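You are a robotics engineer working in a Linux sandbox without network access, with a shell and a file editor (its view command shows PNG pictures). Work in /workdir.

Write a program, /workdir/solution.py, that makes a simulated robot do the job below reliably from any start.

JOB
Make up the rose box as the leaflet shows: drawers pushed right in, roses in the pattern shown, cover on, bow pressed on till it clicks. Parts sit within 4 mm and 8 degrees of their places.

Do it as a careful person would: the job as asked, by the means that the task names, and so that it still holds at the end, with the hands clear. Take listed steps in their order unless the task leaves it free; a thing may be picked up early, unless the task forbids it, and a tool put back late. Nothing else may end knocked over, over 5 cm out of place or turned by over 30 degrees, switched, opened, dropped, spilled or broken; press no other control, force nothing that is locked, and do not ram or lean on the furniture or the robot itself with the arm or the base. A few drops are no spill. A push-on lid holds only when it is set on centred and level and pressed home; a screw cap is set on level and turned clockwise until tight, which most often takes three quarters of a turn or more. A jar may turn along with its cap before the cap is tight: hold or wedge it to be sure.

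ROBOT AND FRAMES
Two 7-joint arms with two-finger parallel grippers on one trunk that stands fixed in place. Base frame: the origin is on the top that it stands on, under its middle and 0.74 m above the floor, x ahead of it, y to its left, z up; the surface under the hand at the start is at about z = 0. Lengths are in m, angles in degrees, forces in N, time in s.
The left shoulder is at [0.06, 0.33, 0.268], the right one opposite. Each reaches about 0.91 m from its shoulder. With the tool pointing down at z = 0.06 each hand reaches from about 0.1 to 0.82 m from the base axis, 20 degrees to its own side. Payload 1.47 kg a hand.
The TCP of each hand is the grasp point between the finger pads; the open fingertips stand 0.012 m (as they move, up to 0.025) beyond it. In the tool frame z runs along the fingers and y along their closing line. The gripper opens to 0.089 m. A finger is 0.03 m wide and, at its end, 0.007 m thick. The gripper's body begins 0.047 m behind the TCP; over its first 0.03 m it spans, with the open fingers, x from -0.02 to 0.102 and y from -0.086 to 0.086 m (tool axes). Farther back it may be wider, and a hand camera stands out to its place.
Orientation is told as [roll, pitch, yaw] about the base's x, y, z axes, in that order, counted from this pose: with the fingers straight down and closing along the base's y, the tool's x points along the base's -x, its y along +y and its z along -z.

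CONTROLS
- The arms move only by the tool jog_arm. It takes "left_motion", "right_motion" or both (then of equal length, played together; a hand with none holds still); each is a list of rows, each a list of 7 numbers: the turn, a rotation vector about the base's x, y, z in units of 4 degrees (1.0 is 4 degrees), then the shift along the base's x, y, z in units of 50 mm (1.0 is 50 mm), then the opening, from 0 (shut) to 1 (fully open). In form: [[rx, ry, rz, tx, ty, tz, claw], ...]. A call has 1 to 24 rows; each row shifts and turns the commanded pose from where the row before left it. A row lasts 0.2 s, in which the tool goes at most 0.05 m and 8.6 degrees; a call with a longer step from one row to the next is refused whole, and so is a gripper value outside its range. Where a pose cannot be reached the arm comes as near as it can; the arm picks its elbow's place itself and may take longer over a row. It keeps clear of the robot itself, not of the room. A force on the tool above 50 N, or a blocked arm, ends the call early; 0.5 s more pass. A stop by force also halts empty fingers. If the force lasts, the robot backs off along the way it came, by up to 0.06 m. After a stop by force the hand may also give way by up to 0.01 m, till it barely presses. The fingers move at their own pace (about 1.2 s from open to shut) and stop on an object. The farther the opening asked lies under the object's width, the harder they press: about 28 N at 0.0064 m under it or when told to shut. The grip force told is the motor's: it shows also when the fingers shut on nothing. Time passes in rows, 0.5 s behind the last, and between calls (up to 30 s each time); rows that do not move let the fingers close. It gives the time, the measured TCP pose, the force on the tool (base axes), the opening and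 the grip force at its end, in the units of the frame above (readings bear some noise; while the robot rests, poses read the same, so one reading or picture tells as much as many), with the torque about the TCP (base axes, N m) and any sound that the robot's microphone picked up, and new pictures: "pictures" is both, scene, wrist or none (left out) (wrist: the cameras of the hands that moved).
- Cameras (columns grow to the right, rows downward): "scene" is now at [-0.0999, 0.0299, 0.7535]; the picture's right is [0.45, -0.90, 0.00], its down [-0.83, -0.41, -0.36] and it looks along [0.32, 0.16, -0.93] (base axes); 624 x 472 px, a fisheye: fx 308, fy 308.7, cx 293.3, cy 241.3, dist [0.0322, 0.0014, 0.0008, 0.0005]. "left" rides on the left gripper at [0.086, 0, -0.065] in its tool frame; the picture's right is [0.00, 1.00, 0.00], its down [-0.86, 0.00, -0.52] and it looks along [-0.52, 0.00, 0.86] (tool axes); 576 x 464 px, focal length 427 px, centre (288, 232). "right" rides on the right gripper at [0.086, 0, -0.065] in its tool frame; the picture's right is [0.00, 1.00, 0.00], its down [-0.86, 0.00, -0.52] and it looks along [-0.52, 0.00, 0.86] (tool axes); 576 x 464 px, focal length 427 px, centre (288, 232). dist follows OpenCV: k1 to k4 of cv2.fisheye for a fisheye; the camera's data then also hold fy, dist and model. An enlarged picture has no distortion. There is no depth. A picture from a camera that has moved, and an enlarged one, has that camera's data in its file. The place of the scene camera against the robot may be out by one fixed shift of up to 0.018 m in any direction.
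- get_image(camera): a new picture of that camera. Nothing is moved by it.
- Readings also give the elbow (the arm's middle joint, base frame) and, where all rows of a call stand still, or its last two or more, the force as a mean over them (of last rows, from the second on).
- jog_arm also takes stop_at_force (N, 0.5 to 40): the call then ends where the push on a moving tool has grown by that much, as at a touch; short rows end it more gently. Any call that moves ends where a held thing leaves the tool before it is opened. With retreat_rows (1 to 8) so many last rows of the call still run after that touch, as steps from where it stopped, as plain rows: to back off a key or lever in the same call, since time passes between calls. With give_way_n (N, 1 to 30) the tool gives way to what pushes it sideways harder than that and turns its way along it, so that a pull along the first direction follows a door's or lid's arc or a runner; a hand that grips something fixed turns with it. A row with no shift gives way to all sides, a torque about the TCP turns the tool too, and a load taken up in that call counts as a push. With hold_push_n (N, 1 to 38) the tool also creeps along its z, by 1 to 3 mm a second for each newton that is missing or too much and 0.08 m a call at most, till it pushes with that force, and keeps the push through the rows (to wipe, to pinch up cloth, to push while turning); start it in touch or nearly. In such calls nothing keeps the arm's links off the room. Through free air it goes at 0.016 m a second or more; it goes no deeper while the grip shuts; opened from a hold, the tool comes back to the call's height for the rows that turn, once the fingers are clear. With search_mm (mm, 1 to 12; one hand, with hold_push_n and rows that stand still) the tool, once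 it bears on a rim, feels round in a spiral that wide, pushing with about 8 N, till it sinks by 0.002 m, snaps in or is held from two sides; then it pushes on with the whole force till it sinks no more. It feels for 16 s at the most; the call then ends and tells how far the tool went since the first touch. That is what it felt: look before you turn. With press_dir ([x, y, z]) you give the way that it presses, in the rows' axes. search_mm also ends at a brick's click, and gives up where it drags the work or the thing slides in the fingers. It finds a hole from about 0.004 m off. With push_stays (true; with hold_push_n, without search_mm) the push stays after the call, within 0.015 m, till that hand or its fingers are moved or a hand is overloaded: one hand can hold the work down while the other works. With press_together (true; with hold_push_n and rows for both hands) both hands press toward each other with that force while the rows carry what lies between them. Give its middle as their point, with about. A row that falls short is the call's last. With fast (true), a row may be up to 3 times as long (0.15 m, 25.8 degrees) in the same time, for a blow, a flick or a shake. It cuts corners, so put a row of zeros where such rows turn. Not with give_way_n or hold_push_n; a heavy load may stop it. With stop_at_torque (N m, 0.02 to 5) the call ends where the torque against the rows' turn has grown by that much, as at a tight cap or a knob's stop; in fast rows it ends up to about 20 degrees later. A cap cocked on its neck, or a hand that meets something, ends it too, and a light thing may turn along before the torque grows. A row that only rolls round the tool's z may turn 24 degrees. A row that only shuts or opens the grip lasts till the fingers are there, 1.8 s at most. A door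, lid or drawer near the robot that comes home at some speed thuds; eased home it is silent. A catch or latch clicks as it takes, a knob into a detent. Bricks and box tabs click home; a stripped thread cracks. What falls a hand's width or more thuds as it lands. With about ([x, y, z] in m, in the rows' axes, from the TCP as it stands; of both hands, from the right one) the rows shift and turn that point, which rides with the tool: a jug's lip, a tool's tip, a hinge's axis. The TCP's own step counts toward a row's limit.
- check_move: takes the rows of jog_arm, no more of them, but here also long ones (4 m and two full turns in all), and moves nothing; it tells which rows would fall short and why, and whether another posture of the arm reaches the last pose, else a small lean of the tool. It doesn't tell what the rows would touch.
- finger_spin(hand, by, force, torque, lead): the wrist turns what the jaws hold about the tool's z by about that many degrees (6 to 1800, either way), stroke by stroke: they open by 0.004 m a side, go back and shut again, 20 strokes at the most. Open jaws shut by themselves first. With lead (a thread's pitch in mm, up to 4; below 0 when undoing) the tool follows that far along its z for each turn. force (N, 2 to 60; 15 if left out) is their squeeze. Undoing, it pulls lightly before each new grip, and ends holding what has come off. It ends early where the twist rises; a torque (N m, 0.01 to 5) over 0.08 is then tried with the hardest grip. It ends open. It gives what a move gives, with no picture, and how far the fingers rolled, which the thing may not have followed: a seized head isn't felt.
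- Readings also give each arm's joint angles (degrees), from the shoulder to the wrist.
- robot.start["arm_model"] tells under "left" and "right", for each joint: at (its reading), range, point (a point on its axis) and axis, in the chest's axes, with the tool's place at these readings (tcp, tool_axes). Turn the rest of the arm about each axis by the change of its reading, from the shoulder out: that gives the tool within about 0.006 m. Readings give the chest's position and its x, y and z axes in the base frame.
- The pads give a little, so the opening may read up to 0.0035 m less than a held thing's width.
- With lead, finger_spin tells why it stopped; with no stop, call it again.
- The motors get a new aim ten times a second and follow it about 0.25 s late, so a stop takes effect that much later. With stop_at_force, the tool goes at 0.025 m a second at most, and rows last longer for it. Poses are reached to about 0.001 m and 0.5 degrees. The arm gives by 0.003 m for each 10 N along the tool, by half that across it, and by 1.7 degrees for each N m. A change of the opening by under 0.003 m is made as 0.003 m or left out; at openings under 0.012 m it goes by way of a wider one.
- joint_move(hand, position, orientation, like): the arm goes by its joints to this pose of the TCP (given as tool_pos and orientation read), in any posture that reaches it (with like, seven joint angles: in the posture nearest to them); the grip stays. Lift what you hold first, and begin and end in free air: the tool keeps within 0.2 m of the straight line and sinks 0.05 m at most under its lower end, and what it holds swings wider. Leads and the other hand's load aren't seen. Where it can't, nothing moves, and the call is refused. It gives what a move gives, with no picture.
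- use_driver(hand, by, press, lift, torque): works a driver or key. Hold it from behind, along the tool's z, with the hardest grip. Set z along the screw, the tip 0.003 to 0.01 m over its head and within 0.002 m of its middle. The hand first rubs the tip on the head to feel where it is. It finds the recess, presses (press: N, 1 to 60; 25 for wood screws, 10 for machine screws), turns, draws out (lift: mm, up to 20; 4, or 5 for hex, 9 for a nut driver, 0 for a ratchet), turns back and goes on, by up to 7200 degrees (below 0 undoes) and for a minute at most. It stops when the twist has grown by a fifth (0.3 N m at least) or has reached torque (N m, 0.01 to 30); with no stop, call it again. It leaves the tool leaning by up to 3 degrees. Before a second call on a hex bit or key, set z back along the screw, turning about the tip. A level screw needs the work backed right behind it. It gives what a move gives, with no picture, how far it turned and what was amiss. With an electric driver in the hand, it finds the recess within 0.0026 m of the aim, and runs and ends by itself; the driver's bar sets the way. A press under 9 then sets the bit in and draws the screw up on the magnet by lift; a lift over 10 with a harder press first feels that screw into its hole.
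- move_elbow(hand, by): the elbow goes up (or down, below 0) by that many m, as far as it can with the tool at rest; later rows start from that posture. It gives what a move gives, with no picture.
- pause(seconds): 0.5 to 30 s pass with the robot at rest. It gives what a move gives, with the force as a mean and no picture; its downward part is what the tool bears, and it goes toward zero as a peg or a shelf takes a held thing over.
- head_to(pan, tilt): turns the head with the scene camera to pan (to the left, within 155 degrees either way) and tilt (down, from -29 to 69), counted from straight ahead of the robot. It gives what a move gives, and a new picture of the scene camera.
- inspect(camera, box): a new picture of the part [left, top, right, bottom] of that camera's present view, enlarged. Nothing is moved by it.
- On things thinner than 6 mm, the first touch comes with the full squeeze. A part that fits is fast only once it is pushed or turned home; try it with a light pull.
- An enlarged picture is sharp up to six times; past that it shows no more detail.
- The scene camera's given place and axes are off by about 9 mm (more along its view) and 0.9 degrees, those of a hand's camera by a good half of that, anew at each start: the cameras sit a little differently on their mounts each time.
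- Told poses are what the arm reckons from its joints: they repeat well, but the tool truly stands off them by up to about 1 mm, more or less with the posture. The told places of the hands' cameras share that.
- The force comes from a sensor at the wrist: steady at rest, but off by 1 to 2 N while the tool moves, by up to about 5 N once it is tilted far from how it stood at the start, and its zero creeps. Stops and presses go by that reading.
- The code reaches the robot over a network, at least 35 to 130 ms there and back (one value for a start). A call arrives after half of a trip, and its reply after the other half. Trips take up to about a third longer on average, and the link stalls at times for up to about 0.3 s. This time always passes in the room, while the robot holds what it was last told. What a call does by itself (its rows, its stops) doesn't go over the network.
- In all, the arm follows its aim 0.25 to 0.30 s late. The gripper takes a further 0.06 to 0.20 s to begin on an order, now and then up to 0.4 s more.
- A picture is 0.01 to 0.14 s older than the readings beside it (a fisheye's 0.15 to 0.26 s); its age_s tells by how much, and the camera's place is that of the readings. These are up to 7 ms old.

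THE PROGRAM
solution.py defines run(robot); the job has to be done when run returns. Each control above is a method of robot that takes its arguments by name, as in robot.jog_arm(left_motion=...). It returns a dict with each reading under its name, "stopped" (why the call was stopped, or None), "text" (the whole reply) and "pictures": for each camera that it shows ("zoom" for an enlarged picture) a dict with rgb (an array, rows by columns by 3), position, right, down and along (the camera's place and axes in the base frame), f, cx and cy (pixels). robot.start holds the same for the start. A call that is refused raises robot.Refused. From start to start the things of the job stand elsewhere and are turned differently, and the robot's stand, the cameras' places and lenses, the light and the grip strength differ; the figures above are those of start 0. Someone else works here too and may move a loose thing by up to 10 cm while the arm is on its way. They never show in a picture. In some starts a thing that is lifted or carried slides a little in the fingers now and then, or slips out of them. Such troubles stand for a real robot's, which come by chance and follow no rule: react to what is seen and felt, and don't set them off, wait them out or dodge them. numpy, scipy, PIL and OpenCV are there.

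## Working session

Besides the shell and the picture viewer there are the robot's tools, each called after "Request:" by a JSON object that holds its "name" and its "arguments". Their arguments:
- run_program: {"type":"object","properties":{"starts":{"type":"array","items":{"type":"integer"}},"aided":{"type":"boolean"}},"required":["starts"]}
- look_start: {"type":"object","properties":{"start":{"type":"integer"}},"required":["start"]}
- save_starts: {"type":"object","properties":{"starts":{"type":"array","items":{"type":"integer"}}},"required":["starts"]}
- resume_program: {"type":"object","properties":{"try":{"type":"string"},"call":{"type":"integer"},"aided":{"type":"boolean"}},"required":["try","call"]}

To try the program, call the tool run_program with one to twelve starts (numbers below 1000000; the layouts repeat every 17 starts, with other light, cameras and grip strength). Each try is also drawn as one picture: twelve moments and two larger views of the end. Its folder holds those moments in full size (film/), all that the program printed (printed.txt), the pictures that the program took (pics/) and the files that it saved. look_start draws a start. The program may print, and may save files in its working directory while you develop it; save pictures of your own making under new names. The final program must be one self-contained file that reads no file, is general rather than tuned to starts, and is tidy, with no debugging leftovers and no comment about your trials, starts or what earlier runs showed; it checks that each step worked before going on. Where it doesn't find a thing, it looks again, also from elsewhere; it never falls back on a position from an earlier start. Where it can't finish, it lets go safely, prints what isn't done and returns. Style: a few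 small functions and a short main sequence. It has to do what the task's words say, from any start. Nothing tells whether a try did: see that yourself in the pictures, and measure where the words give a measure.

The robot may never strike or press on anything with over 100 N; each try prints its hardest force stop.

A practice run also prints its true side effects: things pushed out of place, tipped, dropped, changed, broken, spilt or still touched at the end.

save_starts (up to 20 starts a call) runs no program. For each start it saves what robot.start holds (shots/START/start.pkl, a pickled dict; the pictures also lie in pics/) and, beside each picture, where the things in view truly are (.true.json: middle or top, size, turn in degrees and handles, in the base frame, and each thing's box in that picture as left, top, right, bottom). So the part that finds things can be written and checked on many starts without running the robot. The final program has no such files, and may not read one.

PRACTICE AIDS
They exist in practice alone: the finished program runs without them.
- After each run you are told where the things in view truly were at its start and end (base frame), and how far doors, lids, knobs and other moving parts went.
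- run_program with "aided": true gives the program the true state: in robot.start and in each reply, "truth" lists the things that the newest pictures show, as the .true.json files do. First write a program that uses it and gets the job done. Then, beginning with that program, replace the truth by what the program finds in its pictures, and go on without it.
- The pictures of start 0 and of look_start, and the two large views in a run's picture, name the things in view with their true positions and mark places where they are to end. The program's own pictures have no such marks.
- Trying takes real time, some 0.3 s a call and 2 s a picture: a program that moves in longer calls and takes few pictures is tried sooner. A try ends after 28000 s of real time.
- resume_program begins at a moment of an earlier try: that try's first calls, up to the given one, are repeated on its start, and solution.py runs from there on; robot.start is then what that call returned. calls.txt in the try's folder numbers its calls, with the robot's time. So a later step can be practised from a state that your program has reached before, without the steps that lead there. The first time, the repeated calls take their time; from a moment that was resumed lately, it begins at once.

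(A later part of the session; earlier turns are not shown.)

```bash
cd /workdir; cat src/60_room.py src/90_main.py
```

```text
# ---------------------------------------------------------------- room for the drawers

def lanes(box):
    """The room that the drawers need in front of the empty slots."""
    return [Thing("lane", box.place([SEATS[seat][1][0], -BOX_HALF[1] - 0.064, 0]), box.axes)
            for seat in box.open_seats(STAGES["drawers"])]


def drag_moves(arms, box, shift):
    """Moves that set open fingers on the foam, clear of the roses, and slide the box along the table."""
    top = box.place([0, 0, FOAM_Z + finger_reach(FULL_GAP)])
    roses = [solid for part in box.contents() if part.is_rose for solid in part.solids()]
    return [Move(arm, [(place, axes) for place in (top + 0.09 * UP, top, top + shift)])
            for arm, axes in product(arms, tool_axes(box.yaw + np.arange(0, 360, 30)))
            if clearance(placed(hand_balls(FULL_GAP), top, axes), roses).min() > 0.005]


def drag_box(table, arms, goal):
    """Slides the box to a place."""
    for _ in range(3):
        box = look_at_box(table, arms)
        shift = goal - box.pos
        move = norm(shift) > 0.008 and begin(drag_moves(arms, box, shift), [box])
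        if not move:
            return
        arm, (top, axes) = move.arm, move.poses[1]
        arm.set_gap(FULL_GAP)
        arm.go(top + 0.02 * UP, axes)
        if not arm.feel(top - 0.008 * UP) or arm.pos[2] > top[2] + 0.008:
            raise Trouble("the fingers miss the top of the box")
        arm.jog(rows=4, hold_push_n=10)
        arm.jog(arm.pos + shift * (1 + 0.004 / norm(shift)), step=0.006, hold_push_n=10)
        table.update(box, box.moved(shift))
        arm.go(at_height(arm.pos, top[2] + 0.09))


def clearings(table):
    """Shifts of the box, each with a cost and with the loose things that are then in the way; the cheapest first."""
    box, shifts = table.box, lattice((0.18, 0.18), 0.015)
    front = placed(np.vstack([lane.balls() for lane in lanes(box)]), shifts, np.eye(3))
    body = placed(box.balls()[::2], shifts[:, None] * np.linspace(0.25, 1, 4)[:, None], np.eye(3))
    body, moved = body.reshape(len(shifts), -1, 4), norm(shifts) > 0.001
    costs = 12 * norm(shifts) + moved * (1 + 100 * (0.02 - clearance(body, STAND).min(1)).clip(0))
    loose = [thing for thing in table.things if thing.kind in NAMES and table.floor(thing.pos) != RACK_Z]
    for balls, counts in ((front, True), (body, moved)):
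        costs += np.where(counts & (table.free_room(balls, loose + [box]) < 0.002), np.inf, 0)
    blocks = np.zeros((len(shifts), len(loose)), bool)
    for i, thing in enumerate(loose):
        fingers = [Block(thing.place(GRIPS["drawer"].point), (0.05, 0.01, 0.03), thing.axes)] * (thing.kind == "drawer")
        near = clearance(box.balls(), thing.solids() + fingers).min()
        blocks[:, i] = moved & (clearance(body, thing.solids() + fingers).min(1) < min(0.015, near))
        blocks[:, i] |= (thing.kind != "drawer") & (clearance(front, thing.solids()).min(1) < 0.012)
        costs += blocks[:, i] * {"cover": 3.0, "drawer": 1.5, "bow": 1.5}.get(thing.kind, 2.0)
    for i in np.argsort(costs)[:np.isfinite(costs).sum()]:
        yield costs[i], shifts[i], [thing for thing, blocking in zip(loose, blocks[i]) if blocking]


def best_seat_move(arms, seat, ignore=()):
    """The best move to a seat, however its part lies in the hand."""
    moves = [replace(move, cost=cost) for (cost, held), arm in product(holds(Thing(SEATS[seat][0], MIDDLE)), arms)
             for move in seat_moves(arm, held, seat)]
    return best_move(moves, ignore)


def drawer_cost(arm, shift, blockers):
    """What it costs an arm to fit the drawers once the box is shifted and some things are out of the way."""
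    table, box = arm.table, arm.table.box
    drawers, moves = table.all("drawer"), []
    if norm(shift) > 0.001:
        moves.append(best_move(drag_moves([arm], box, shift), blockers + [box]))
    with table.supposing(box.moved(shift)):
        for seat in box.open_seats(STAGES["drawers"]):
            moves.append(all(moves) and best_seat_move([arm], seat, blockers + drawers))
    far = sum(norm((drawer.pos - SHOULDER[arm.side])[:2]) > 0.72 for drawer in drawers)
    return sum(move.cost - 1 for move in moves) + 4 * far if all(moves) else np.inf


def choose_room(bench):
    """The cheapest shift of the box for the drawers to go in, the things in the way, and the arm for the work."""
    best, tried = None, []
    bench.table.reserved = []
    for cost, shift, blockers in clearings(bench.table):
        if len(tried) > 30 or (best and best[0] < cost + 1):
            break
        if all(norm(shift - other) > 0.025 for other in tried):
            tried.append(shift)
            for arm in bench.free_arms:
                total = cost + drawer_cost(arm, shift, blockers)
                best = (total, shift, blockers, arm) if total < (best[0] if best else np.inf) else best
    if not best:
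        raise Trouble("there is no room for the drawers to go in")
    _say('room', round(best[0], 1), best[1].round(3), _fmt(best[2]), best[3].side, len(tried))
    return best[1:]


def clear_away(bench, thing, helper):
    """Sets a thing aside, or has the helping arm hold it up; tells if there was a way to."""
    lifting = not helper.held and good_plan(plans([helper], thing, [thing], put_moves))
    if not (lifting and thing.is_rose) and set_aside(bench, thing, onward=False):
        return True
    if lifting:
        take(lifting)
    return bool(lifting)


def make_room(bench):
    """Takes things out of the way and shifts the box, so that the drawers can go in."""
    table = bench.table
    (shift, blockers, worker), box = choose_room(bench), table.box
    table.box_place = box.pos if table.box_place is None else table.box_place
    table.reserved = [box.moved(share * shift) for share in (0, 0.5, 1)] + lanes(box.moved(shift))
    for _ in range(len(blockers) + 2):
        blockers = [thing for thing in table.all(*NAMES) if any(norm(thing.pos - old.pos) < 0.015 for old in blockers)]
        blockers.sort(key=lambda thing: thing.kind not in ("drawer", "bow"))
        if blockers and not any(clear_away(bench, thing, worker.other) for thing in blockers):
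            work_free(bench, blockers[0])
    if norm(shift) > 0.001:
        drag_box(table, [worker], box.pos + shift)


def work_free(bench, thing):
    """Slides the box away from a thing that can't be taken, or pushes the thing; all has to be looked at anew then."""
    table, box, arms = bench.table, bench.table.box, bench.free_arms
    table.reserved = []
    beside = lanes(box) and clearance(thing.balls(), box.solids()).min() < 0.05
    for shift in sorted(lattice((0.06, 0.06), 0.02), key=norm)[1:] if beside else ():
        with table.supposing(box.moved(shift)) as shifted:
            helps = table.free_room(shifted.balls(), [shifted]) > 0.002 and can_take(arms, thing, [thing])
        if helps:
            drag_box(table, arms, shifted.pos + 0.005 * unit(shift))
            break
    else:
        nudge(table, arms, thing)
    raise Trouble(f"a {NAMES[thing.kind]} had to be worked free")


def holes_in_reach(bench, box):
    """Whether roses can be brought to the empty corner holes of a box, even with all the others in."""
    for seat in box.open_seats((0, 3, 8, 11)):
        with bench.table.supposing(replace(box, filled=set(range(len(HOLES))) - {seat})):
            move = best_seat_move(bench.arms, seat)
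        if not move or move.cost > 7:
            return False
    return True


def restore_room(bench):
    """Slides the box back to where it stood, or as near to there as it can go with its holes in reach."""
    table, box = bench.table, bench.table.box
    back = (box.pos if table.box_place is None else table.box_place) - box.pos
    table.reserved, table.box_place = [], None
    if norm(back) < 0.025 and holes_in_reach(bench, box):
        return
    shifts = sorted(back + lattice((0.2, 0.2), 0.0125), key=lambda shift: norm(shift - back))
    shifts = islice((shift for shift in shifts if table.can_slide(box, shift)), 30)
    shift = next((shift for shift in shifts if holes_in_reach(bench, box.moved(shift))), np.zeros(3))
    _say('restore', back.round(3), shift.round(3))
    if norm(shift) > 0.01:
        table.reserved = [box.moved(share * shift) for share in (0.5, 1)]
        if not best_move(drag_moves(bench.free_arms, box, shift), [box]):
            empty_hands(bench)
        drag_box(table, bench.free_arms, box.pos + shift)
        table.reserved = []


# ---------------------------------------------------------------- the job

def fit(arm, seats):
    """Fits the part that an arm holds into one of the seats; tells if the arm could get there."""
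    for seat in seats_for(arm.held, seats):
        move = begin(seat_moves(arm, arm.held, seat))
        if move:
            FITTERS[arm.held.kind](arm, seat, move.poses[-1][1])
            return True
    return False


def fetch(bench, seats):
    """Takes a part for one of the seats, the most awkward first, or else moves one to a better place."""
    table = bench.table
    parts = [thing for thing in table.things if seats_for(thing, seats)]
    loose = [part for part in parts if table.floor(part.pos) != RACK_Z]
    awkward = [part for part in loose if part.tilt > 10
               and all(other.tilt > 10 or norm(other.pos - part.pos) > 0.14 for other in loose)]
    parts.sort(key=lambda part: norm(part.pos - table.box.pos))
    parts.sort(key=lambda part: (part not in awkward, part not in loose, part.tilt > 10))
    if not parts:
        raise Trouble(f"no {NAMES[SEATS[seats[0]][0]]} is to be seen")
    for part in parts:
        plan = good_plan(plans(bench.free_arms, part, seats_for(part, seats), seat_moves))
        if plan and plan.cost > 7 and set_aside(bench, part, worst=plan.cost + 0.5):
            return
        if plan:
            _say('plan', _err(part), plan.arm.side, plan.goal, round(plan.cost, 1), round(lean(plan.held.axes * -1)))
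            if part.kind in ("drawer", "cover"):
                look_at_box(table, [plan.arm])
            if take(plan) and not fit(plan.arm, [plan.goal]):
                unload(plan.arm)
            return
    if len(bench.free_arms) == 1:
        unload(bench.free_arms[0].other)
    elif not any(best_seat_move(bench.arms, seat, parts) for seat in seats):
        raise Trouble("a seat in the box is out of reach")
    elif not any(set_aside(bench, part) for part in parts):
        work_free(bench, parts[0])


def complete(bench, seats):
    """Fills the seats of one stage."""
    for _ in range(3 * len(seats) + 2):
        for seat in list(bench.table.box.ajar):
            push_drawer(bench.table, bench.free_arms, seat)
        empty = bench.table.box.open_seats(seats)
        if not empty:
            return
        holding = [arm for arm in bench.arms if arm.held]
        if not any(fit(arm, empty) for arm in holding):
            for arm in holding:
                if seats_for(arm.held, empty) or not bench.table.reserved:
                    unload(arm)
            fetch(bench, empty)
    raise Trouble("a part does not go to its seat")


def assemble(bench):
    if not bench.free_arms:
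        unload(min(bench.arms, key=lambda arm: (arm.held.kind == "cover", arm.held.is_rose)))
    survey(bench)
    if lanes(bench.table.box):
        make_room(bench)
    complete(bench, STAGES["drawers"])
    restore_room(bench)
    for seats in STAGES.values():
        complete(bench, seats)


def back_off(bench):
    for arm in bench.arms:
        arm.rise(0.2)
        if not arm.held:
            arm.set_gap(FULL_GAP)


def empty_hands(bench):
    back_off(bench)
    for arm in bench.arms:
        if arm.held:
            unload(arm)


def let_go(bench):
    """Lowers what the hands hold till it touches something, and lets go of it there."""
    for arm in bench.arms:
        if arm.held:
            arm.feel(at_height(arm.pos, 0.02))
            arm.release(GRIPS[arm.held.kind].wide)


def leave(bench):
    """Puts down what the hands still hold, and takes them out of the way."""
    for step in (empty_hands, empty_hands, let_go, back_off, Bench.rest):
        try:
            step(bench)
        except (Trouble, bench.robot.Refused) as trouble:
            print(f"While leaving: {trouble}.")


def run(robot):
    bench, setbacks = Bench(robot), Counter()
    while len(bench.filled) < len(SEATS) and setbacks[len(bench.filled)] < 12:
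        try:
            back_off(bench)
            assemble(bench)
        except (Trouble, robot.Refused) as trouble:
            print(f"Looking again: {trouble}.")
            setbacks[len(bench.filled)] += 1
            bench.table.failed += [bench.table.move] if bench.table.move else []
    leave(bench)
    undone = [name for name, seats in STAGES.items() if not bench.filled.issuperset(seats)]
    print(f"Not done: {', '.join(undone)}." if undone else "The rose box is made up.")
```

```bash
cd /workdir; cat src/00_head.py src/17_table.py src/40_handling.py
```

```text
"""Make up the rose box: drawers in, roses in the leaflet's pattern, cover on, bow clicked on.

Lengths are in metres and angles in degrees. A thing's yaw turns its own axes about the base's z;
the box has its long side along its own x and its drawer slots toward its own -y.
"""
from collections import Counter
from contextlib import contextmanager
from copy import copy
from dataclasses import dataclass, field, replace
from functools import lru_cache
from heapq import heappop, heappush
from itertools import islice, product

import cv2
import numpy as np
from scipy import ndimage, optimize
from scipy.spatial.transform import Rotation

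# The leaflet's pattern from above, back row first, with the drawers toward the viewer.
PATTERN = [["red", "white", "purple", "red"],
           ["white", "purple", "red", "white"],
           ["purple", "red", "white", "purple"]]

# The parts.
BOX_HALF, FOAM_HALF, RIM_Z, FOAM_Z = np.array([0.106, 0.081]), np.array([0.102, 0.077]), 0.066, 0.074
HOLES = np.array([[x, y, FOAM_Z] for y in (0.05, 0, -0.05) for x in (-0.075, -0.025, 0.025, 0.075)])
SLOTS_X, SLOT_Z = (-0.05, 0.05), 0.003
DRAWER_HALF, DRAWER_Z, KNOB = np.array([0.028, 0.05]), 0.029, 0.013
HEAD_RADIUS, HEAD_TO_TOP, HEAD_TO_TIP = 0.02, 0.0165, 0.046
COVER_Z, PEG_Z, BOW_RADIUS = 0.0535, 0.074, 0.036
RACK_HALF, RACK_Z, STEM = np.array([0.08, 0.109]), 0.034, 0.027

# The sixteen seats in the box: what goes there, and where in the box's axes. The roses' are numbered as the holes.
SEATS = [(colour, hole + [0, 0, HEAD_TO_TIP - STEM]) for colour, hole in zip(sum(PATTERN, []), HOLES)]
SEATS += [("drawer", (x, DRAWER_HALF[1] - BOX_HALF[1], SLOT_Z)) for x in SLOTS_X]
SEATS += [("cover", (0, 0, RIM_Z)), ("bow", (0, 0, RIM_Z + COVER_Z))]
COVER, BOW = 14, 15
STAGES = {"drawers": (12, 13), "back row": range(4), "middle row": range(4, 8), "front row": range(8, 12),
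          "cover": (COVER,), "bow": (BOW,)}

# The robot.
SHOULDER = {"left": np.array([0.06, 0.33, 0.268]), "right": np.array([0.06, -0.33, 0.268])}
JOINT_SIGN = {"left": np.array([-1, 1, -1, 1, -1, 1, -1]), "right": np.ones(7)}
JOINT_RANGE = np.array([[-135, -75, -105, 3, -110, -45, -170], [135, 112, 105, 177, 110, 165, 170]])  # as used
UPPER_ARM, FOREARM = np.array([0.0525, 0, 0.293]), np.array([-0.0775, 0, 0.3425])
WRIST = np.array([-0.076, 0, 0.2468])
CAMERA_PLACE, CAMERA_TILT = np.array([0.086, 0, -0.065]), 31.0
FULL_GAP, FINGER_HALF = 0.0888, 0.015
LEAST_ROOM = 0.485  # that the shoulders need to each side; no wall stands nearer
WORST_COST = 9.0  # moves that cost more are not made
UP = np.array([0, 0, 1.0])
MIDDLE = np.array([0.33, 0.18, 0])  # of the part of the table that is searched


class Trouble(Exception):
    """A step did not work out."""


# ---------------------------------------------------------------- the table

def wall(way, room):
    return Block((2 + room) * np.array(way), (2, 2, 2))


class Table:
    """What is known of the table: the job's things, the walls, and where anything else stands."""
    CELL = 0.005

    def __init__(self):
        self.things = []
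        self.walls = [wall((1, 0, 0), 0.68), wall((0, 1, 0), LEAST_ROOM), wall((0, -1, 0), 2)]  # until they are seen
        self.struck = []  # places where a hand has met something unseen
        self.reserved = []  # room that has to stay free, as things
        self.box_place = None  # where the box stood before the drawers went in
        self.move, self.failed = None, []  # the move that was begun last, and those that did not work out
        self.grid = square(np.array([0.38, 0.22, 0]), 164, self.CELL)[72:258]
        self.eye = UP  # of the scene camera
        self.known, self.clutter = np.zeros((2, *self.grid.shape[:2]), bool)
        self.to_clutter = self.to_unknown = np.ones(self.known.shape)

    box = property(lambda self: next(iter(self.all("box")), None))

    def all(self, *kinds):
        return [thing for thing in self.things if thing.kind in kinds]

    def update(self, old, new):
        self.things[self.things.index(old)] = new
        return new

    @contextmanager
    def supposing(self, box):
        """Lets plans be made as if the box were another."""
        known = self.box
        yield self.update(known, box)
        self.update(box, known)

    def solids(self, ignore=()):
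        things = [solid for thing in self.things if thing not in ignore for solid in thing.solids()]
        return STAND + self.walls + self.struck + things

    def floor(self, point):
        """The height of what a thing at this place would lie on."""
        tops = [0.0]
        for thing in self.all("box", "rack", "cover"):
            half = BODIES[thing.kind][0][1]
            if (abs(thing.local(point)[:2]) < np.add(half[:2], 0.005)).all():
                tops.append(thing.pos[2] + half[2])
        return max(tops)

    def find_walls(self, view, margin):
        """A wall stands where the table's colour gives way to the wall's for good, behind or to a side."""
        view, xs, ys = view.without(self.things, 0.02), self.grid[:, 0, 0], self.grid[0, :, 1]
        behind = np.array([view.sample("wall", self.grid), view.sample("seen", self.grid)])
        left = behind[:, (xs > -0.02) & (xs < 0.72)].transpose(0, 2, 1)
        sides = (behind, xs, (1, 0, 0)), (left, ys, (0, 1, 0)), (left[:, ::-1], -ys[::-1], (0, -1, 0))
        for i, ((colour, seen), places, way) in enumerate(sides):
            shown = ndimage.minimum_filter1d(seen, 12, axis=0) > 0.9
            rises = ndimage.correlate1d(colour, np.repeat([-1, 1], 6) / 6, axis=0) * shown
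            share = ndimage.uniform_filter1d(((colour * seen).sum(1) + 1) / (seen.sum(1) + 1), 5)
            lasts = np.r_[np.minimum.accumulate(share[::-1])[::-1][6:], np.ones(6)] > 0.35
            rise = rises.sum(1) / (shown.sum(1) + 10) * (places > (0.62 if way[0] else 0.42)) * lasts
            if rise.max() > 0.25:
                self.walls[i] = wall(way, max(places[rise.argmax()] - margin, LEAST_ROOM))

    def map_clutter(self, views, keep=True):
        """Notes what the scene view and further ones show besides the job's things, where that is not yet known."""
        known, clutter, self.eye = self.known.copy(), self.clutter.copy(), views[0].eye
        to_walls = clearance(np.insert(self.grid, 3, 0.02, -1), self.walls)
        for view in (view.without(self.things, 0.014) for view in views):
            fresh = (view.sample("seen", self.grid) > 0.99) & ~known
            marks = (view.sample("other", self.grid) > 0.5) & (to_walls > 0)
            marks |= (view.sample("wall", self.grid) < 0.3) & (to_walls < -0.08)
            clutter |= ndimage.binary_opening(ndimage.binary_closing(marks & fresh, np.ones((3, 3))), np.ones((3, 3)))
            known |= fresh | (to_walls < 0)
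        for thing in self.things:
            known |= clearance(np.insert(self.grid + thing.pos[2] * UP, 3, 0.018, -1), thing.solids()) < 0
        unknown = ndimage.binary_opening(~known, np.ones((5, 5))) | (self.grid[..., 0] < -0.03)
        joined = cv2.morphologyEx(np.uint8(clutter), cv2.MORPH_CLOSE, np.ones((19, 9))) > 0
        self.to_clutter = ndimage.distance_transform_edt(~joined) * self.CELL
        self.to_unknown = ndimage.distance_transform_edt(~unknown) * self.CELL
        if keep:
            self.known, self.clutter = known, clutter

    def room(self, balls, distances):
        cells = np.moveaxis((balls[..., :2] - self.grid[0, 0, :2]) / self.CELL, -1, 0)
        return ndimage.map_coordinates(distances, cells, order=1, mode="nearest") - balls[..., 3]

    def clutter_gaps(self, balls):
        """How far balls are from the other things, which may be as tall as the table that they hide lets them be."""
        low, behind = (balls[..., 2] - balls[..., 3]).clip(0, 0.3), balls.copy()
        behind[..., :3] += (balls[..., :3] - self.eye) * (low / (self.eye[2] - low))[..., None]
        return np.max([self.room(balls, self.to_clutter), self.room(behind, self.to_clutter) - 0.01, low - 0.28], 0)

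    def free_room(self, balls, ignore=(), berth=0.0):
        """How much bare table there is round each of some rows of balls; what wasn't seen counts in part.

        The other things are taken to be wider by a berth, as their pale parts don't show against the table.
        """
        solids = self.solids(ignore) + [solid for thing in self.reserved for solid in thing.solids()]
        return np.min([clearance(balls, solids), self.room(balls, self.to_clutter) - berth,
                       (self.room(balls, self.to_unknown) + 0.01).clip(0.005)], axis=(0, -1))

    def can_slide(self, thing, shift):
        """Whether a thing can be pushed along without running into anything."""
        way = placed(thing.balls(), shift * np.linspace(0, 1, 7)[:, None], np.eye(3))
        gaps = clearance(way, self.solids([thing])).min(1)
        return gaps.min() > min(gaps[0], 0.003) - 0.003 and self.free_room(way[-1], [thing]) > -0.002


# ---------------------------------------------------------------- taking and putting down

@dataclass
class Grip:
    """How things of a kind are held."""
    point: tuple  # between the fingers' ends, in the thing's axes
    depth: float  # of that point beyond the TCP
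    wide: float  # the gap that clears the thing
    tight: float  # the gap that is asked for to hold it
    width: tuple  # least and most of the gap that holds it
    lift: float  # the height that frees it from where it stands
    spins: range  # turns about its own z that leave it the same


GRIPS = {
    "drawer": Grip((0, -0.033, 0.017), 0.016, 0.071, 0.0515, (0.0535, 0.06), 0.05, range(1)),
    "cover": Grip((0, 0, 0.064), 0.018, 0.04, 0.004, (0.008, 0.018), 0.07, range(0, 360, 180)),
    "bow": Grip((0, 0, 0.019), 0.018, 0.045, 0.008, (0.013, 0.032), 0.04, range(0, 360, 30)),
    **dict.fromkeys(COLOURS, Grip((0, 0, 0), 0.02, 0.05, 0.0266, (0.0288, 0.039), 0.055, range(0, 360, 15))),
}


def seats_for(thing, seats):
    return [seat for seat in seats if SEATS[seat][0] == thing.kind]


def lean(axes):
    return np.degrees(np.arccos(np.clip(-axes[2, 2], -1, 1)))


def grip_pose(thing, axes):
    grip = GRIPS[thing.kind]
    return thing.place(grip.point) - grip.depth * axes[:, 2], axes


def holds(thing):
    """The ways in which a thing can lie in the hand, each with a cost; the cheapest first."""
    if thing.is_rose:
        nods = range(-60, 61, 15) if thing.tilt < 10 else range(-170, 171, 10)
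        angles = [(0.02 * abs(nod) + 0.6 * (nod > 0), 0, nod) for nod in nods]
    else:
        yaws = {"drawer": (90, -90), "cover": range(0, 180, 30), "bow": [0]}[thing.kind]
        nods = (0, 12, -12, 24, -24) if thing.kind == "drawer" else (0, 14, -14)
        angles = [(0.06 * abs(nod), yaw, nod) for nod, yaw in product(nods, yaws)]
    model = Thing(thing.kind, np.zeros(3))
    return [(cost, model.seen_from(*grip_pose(model, tool_axes(yaw, nod)))) for cost, yaw, nod in sorted(angles)]


def tool_pose(held, goal):
    """Where the tool is when what it holds is at a goal."""
    axes = goal.axes @ held.axes.T
    return goal.pos - axes @ held.pos, axes


def tool_poses(held, goal, slope=0.2):
    """The same for each spin that leaves the thing as it is, as far as the fingers point down and close about level."""
    poses = (tool_pose(held, replace(goal, axes=goal.axes @ turn("Z", spin))) for spin in GRIPS[goal.kind].spins)
    return [(pos, axes) for pos, axes in poses if lean(axes) < 68 and abs(axes[2, 1]) < slope]


def looking_down(axes):
    """Tool axes to look with before a grip: its own, or more upright ones if the camera would look along the table."""
    if axes[2, 0] > -0.1:
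        return [axes]
    return [tool_axes(heading(-axes[:, 0]), nod) for nod in ((0,) if axes[2, 0] > -0.45 else (0, -18))]


def take_moves(arm, held, thing):
    grip, moves = GRIPS[thing.kind], []
    target, distance = {"cover": (thing.pos + 0.05 * UP, 0.3), "drawer": (thing.pos + 0.02 * UP, 0.22)}.get(
        thing.kind, (thing.place(grip.point), 0.2))
    skews = (0, 12, -12, 24, -24) if 45 < thing.tilt < 145 else [0]  # a lying rose turns as the fingers shut
    for (_, square_axes), skew in product(tool_poses(held, thing, 0.2 + 0.32 * (thing.tilt > 45)), skews):
        pos, axes = grip_pose(thing, turn("Z", skew) @ square_axes)
        cost = 0.06 * abs(skew) + 0.03 * max(lean(axes) - 45, 0) + 4 * abs(axes[2, 1])
        for rank, sighting in enumerate(looking_down(axes)):
            poses = [aimed(sighting, target, distance), (pos + 0.04 * UP, axes), (pos, axes)]
            moves.append(Move(arm, poses, cost + 0.5 * rank, grip.wide, lift=grip.lift + 0.04))
    return moves


def can_take(arms, thing, ignore):
    return any(best_move(take_moves(arm, held, thing), ignore) for (_, held), arm in product(holds(thing), arms))


def put_moves(arm, held, goal):
    grip = GRIPS[goal.kind]
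    return [Move(arm, [(pos + height * UP, axes) for height in (grip.lift + 0.04, 0.012, 0)], 0, grip.wide, held)
            for pos, axes in tool_poses(held, goal)]


@dataclass
class Plan:
    """An arm takes a thing so that it lies in the hand in a way that suits a goal."""
    cost: float
    arm: Arm
    thing: Thing
    held: Thing
    goal: object


def can_carry(taking, putting):
    """Whether the arm has a way from the end of one move to the start of the next, with the other arm at its rest."""
    arm, other, (pos, axes) = copy(taking.arm), copy(taking.arm.other), taking.poses[-1]
    lifted = inverse(arm.side, pos + taking.lift * UP, axes)
    arm.other, arm.held = other, putting.held
    arm.readings = other.readings = {**arm.readings, other.side + "_joint angles": other.home.postures[0],
                                     arm.side + "_joint angles": lifted[norm(lifted - taking.postures[0]).argmin()]}
    return bool(arm.route(putting.postures, []))


def plans(arms, thing, goals, moves_to, ignore=()):
    """Plans to take a thing to one of the goals, where moves_to(arm, held, goal) are the moves that put it there."""
    ignore = [thing, *ignore]
    for (cost, held), arm in product(holds(thing), sorted(arms, key=lambda arm: norm(thing.pos - SHOULDER[arm.side]))):
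        suits = any(moves_to(arm, held, goal) for goal in goals)
        taking = suits and best_move(take_moves(arm, held, thing), ignore)
        for goal in goals if taking else ():
            putting = best_move(moves_to(arm, held, goal), ignore)
            if putting and (thing.kind != "cover" or can_carry(taking, putting)):
                yield Plan(cost + taking.cost + putting.cost, arm, thing, held, goal)


def good_plan(options, enough=2.2):
    """The first of the plans that is cheap enough, a bar that drops with each one; else the cheapest, or None."""
    best = None
    for count, option in enumerate(options):
        best = option if best is None or option.cost < best.cost else best
        if best.cost < enough + 0.3 * count:
            break
    return best


def hover(plan):
    """Brings the open fingers just above a thing, looking twice on the way; gives the thing as it is seen."""
    arm, thing, table = plan.arm, plan.thing, plan.arm.table
    move = begin(take_moves(arm, plan.held, thing), [thing])
    if not move:
        raise Trouble(f"there is no way to a {NAMES[thing.kind]}")
    arm.set_gap(FULL_GAP)
    seen = sight(table, [arm.view()], thing)
    if seen and seen.kind == thing.kind and norm((seen.pos - thing.pos)[:2]) < 0.015:
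        swivel = wrap(seen.yaw - thing.yaw, 180) * (thing.kind == "drawer" or 10 < thing.tilt < 150)
        pos, axes = grip_pose(seen, turn("Z", swivel) @ move.poses[-1][1])
        hand = placed(hand_balls(FULL_GAP), pos + 0.04 * UP, axes)
        if clearance(hand, STAND).min() < 0.03 or clearance(hand, table.solids([thing])).min() < 0.012:
            arm.set_gap(move.gap)
        arm.go(pos + 0.04 * UP, axes)
        close = search([arm.view()], [replace(seen, kind="peg") if seen.kind == "cover" else seen], 0.02, 0.0012)[0]
        _say('hover', _err(seen), (close.pos - seen.pos).round(4), round(close.score, 2))
        if close.score > 0.2 and norm(close.pos - seen.pos) < 0.008:
            return table.update(thing, seen.moved((close.pos - seen.pos) * (0.5 if axes[2, 0] > -0.3 else 0)))
    raise Trouble(f"a {NAMES[thing.kind]} is not where it was")


def take(plan):
    """Takes a thing and lifts it; tells if it did, as the thing may turn out to lie otherwise."""
    arm, grip, thing = plan.arm, GRIPS[plan.thing.kind], hover(plan)
    pos, axes = grip_pose(thing, arm.axes)
    if thing.axes[:, 2] @ plan.thing.axes[:, 2] < 0.9:
        arm.go(arm.pos + 0.05 * UP)
        return False
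    arm.set_gap(grip.wide)
    if arm.feel(pos, axes, force=4, expected=0.004) and 0.004 < arm.pos[2] - pos[2] < 0.008:  # a finger grazes it
        arm.feel(pos, axes, force=8)
    if arm.pos[2] > pos[2] + 0.004:
        raise Trouble(f"the fingers met something above a {NAMES[thing.kind]}")
    if not grip.width[0] < arm.set_gap(grip.tight) < grip.width[1]:
        arm.set_gap(grip.wide)
        raise Trouble(f"the fingers missed a {NAMES[thing.kind]}")
    arm.table.things.remove(thing)
    axes = arm.axes.T @ thing.axes
    axes = plan.held.axes if thing.kind == "drawer" else turning(axes[:, 2], axes[:, 2] * [1, 0, 1]) @ axes
    point = (thing.place(grip.point) - arm.pos) @ arm.axes * [1, 0, 1]
    arm.held = replace(thing, pos=point - axes @ grip.point, axes=axes)
    arm.go(arm.pos + grip.lift * UP, step=0.012)
    arm.go(arm.pos + 0.04 * UP)
    return True


def put_down(arm, goal):
    """Sets what the hand holds on the table; tells if the arm found a way there, and the place free."""
    move = begin(put_moves(arm, arm.held, goal))
    if not move:
        return False
    pos, axes = move.poses[-1]
    if arm.feel(pos - 0.004 * UP, axes) and arm.pos[2] > pos[2] + 0.015:
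        arm.table.reserved.append(goal)
        arm.go(*move.poses[0])
        return False
    arm.release(GRIPS[goal.kind].wide)
    arm.table.things.append(goal)
    arm.go(arm.pos + 0.09 * UP, step=0.015)
    return True


def resting_poses(thing):
    """How a thing can rest on the table, at the origin. A rose lies."""
    if thing.is_rose:
        tilt = 100 if thing.tilt > 120 else 80
        return [Thing(thing.kind, 0.02 * UP, turn("ZY", way, tilt)) for way in range(0, 360, 45)]
    yaws = {"drawer": range(0, 360, 45), "cover": (0, 45, 90, 135, thing.yaw), "bow": [0]}[thing.kind]
    return [Thing(thing.kind, np.zeros(3)).turned(yaw) for yaw in yaws]


def spots(table, thing, models, near):
    """Poses for a thing on bare table, well apart from each other; roomy ones near a point and in easy reach first."""
    places = lattice((0.25, 0.6), 0.02) + [0.36, 0.05, 0]
    options = []
    for model in models:
        room = table.free_room(placed(model.balls(), places, np.eye(3)), [thing], 0.015)
        costs = 4 * norm(places - near) + 8 * (abs(places[:, 0] - 0.375) - 0.125).clip(0)
        costs += 20 * (0.08 - room).clip(0) + 25 * (0.03 - room).clip(0) + 3 * (room < 0.008)
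        options += [(cost, model.moved(place)) for cost, place in zip(costs[room > 0.003], places[room > 0.003])]
    given = []
    for _, spot in sorted(options, key=lambda option: option[0]):
        if all(norm(spot.pos - other.pos) > 0.07 or abs(spot.axes - other.axes).max() > 0.9 for other in given):
            given.append(spot)
            yield spot


def relays(bench, thing, onward):
    """Plans that take a thing to bare spots; with onward, their costs include taking it from there to its seat."""
    table, arms = bench.table, bench.free_arms
    seats = seats_for(thing, table.box.open_seats(range(len(SEATS))))[:1]
    for spot in islice(spots(table, thing, resting_poses(thing), at_height(thing.pos + table.box.pos, 0) / 2), 24):
        plan = good_plan(plans(arms, thing, [spot], put_moves))
        rest = plan and onward and good_plan(plans(arms, spot, seats, seat_moves, [thing]), 4)
        if rest or plan and not onward:
            yield replace(plan, cost=plan.cost + (rest.cost if rest else 0))


def set_aside(bench, thing, onward=True, worst=np.inf):
    """Moves a thing to a bare spot; tells if there was a way to, at less than a cost."""
    plan = can_take(bench.free_arms, thing, [thing]) and good_plan(relays(bench, thing, onward), 7 if onward else 4)
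    if not plan or plan.cost > worst:
        return False
    _say('set aside', _err(thing), plan.arm.side, plan.goal.pos.round(2), round(plan.cost, 1), round(lean(plan.held.axes * -1)))
    if take(plan) and not put_down(plan.arm, plan.goal):
        unload(plan.arm)
    return True


def unload(arm):
    """Puts what the hand holds on a bare spot; a rose is stood up only if it can't be laid down."""
    thing, near = arm.load, at_height(arm.table.box.pos, 0)
    for models in (resting_poses(thing), [Thing(thing.kind, HEAD_TO_TIP * UP)] * thing.is_rose):
        models = [model for model in models if tool_poses(arm.held, model)]
        if any(put_down(arm, spot) for spot in islice(spots(arm.table, thing, models, near), 60)):
            return
    raise Trouble(f"there is no room to put the {NAMES[thing.kind]} down")


def nudge_moves(table, arms, thing, shift):
    """Moves that bring shut fingers down beside a thing and push it along."""
    way, balls = unit(shift), thing.balls()
    behind = ((balls[:, :3] - thing.pos) @ way - balls[:, 3]).min()
    start = at_height(thing.pos, table.floor(thing.pos) + 0.012) + (behind - 0.024) * way
    for arm, yaw, nod in product(arms, range(0, 360, 90), (0, 15, -15, 30, -30)):
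        axes = tool_axes(heading(way) + yaw, nod)
        tips = (start + 0.1 * UP, start, start + shift + 0.012 * way)
        yield Move(arm, [(tip - 0.022 * axes[:, 2], axes) for tip in tips], 0.02 * abs(nod) + 0.5 * (yaw % 180 == 0), 0)


def nudge(table, arms, thing):
    """Pushes a thing that can't be taken toward where it can."""
    def cost(shift):
        return 8 * norm(shift) + 40 * max(0.05 - table.free_room(thing.moved(shift).balls(), [thing]), 0)

    ways = [turn("Z", thing.yaw + angle)[:, 0] for angle in range(0, 360, 90 if thing.kind == "drawer" else 30)]
    shifts = sorted((length * way for way, length in product(ways, (0.04, 0.08, 0.12))), key=cost)
    shifts = (shift for shift in shifts if table.can_slide(thing, shift))
    shifts = list(islice((shift for shift in shifts if best_move(nudge_moves(table, arms, thing, shift), [thing])), 6))
    if not shifts:
        raise Trouble(f"a {NAMES[thing.kind]} is out of reach")
    shift = next((shift for shift in shifts if can_take(arms, thing.moved(shift), [thing])), shifts[0])
    _say('nudge', _err(thing), shift.round(3), len(shifts))
    move = begin(nudge_moves(table, arms, thing, shift), [thing])
    if move:
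        arm, (start, axes), (end, _) = move.arm, *move.poses[1:]
        arm.set_gap(0)
        if not arm.feel(start, axes):
            arm.feel(end, axes, force=6)
            table.update(thing, thing.moved(shift))
```

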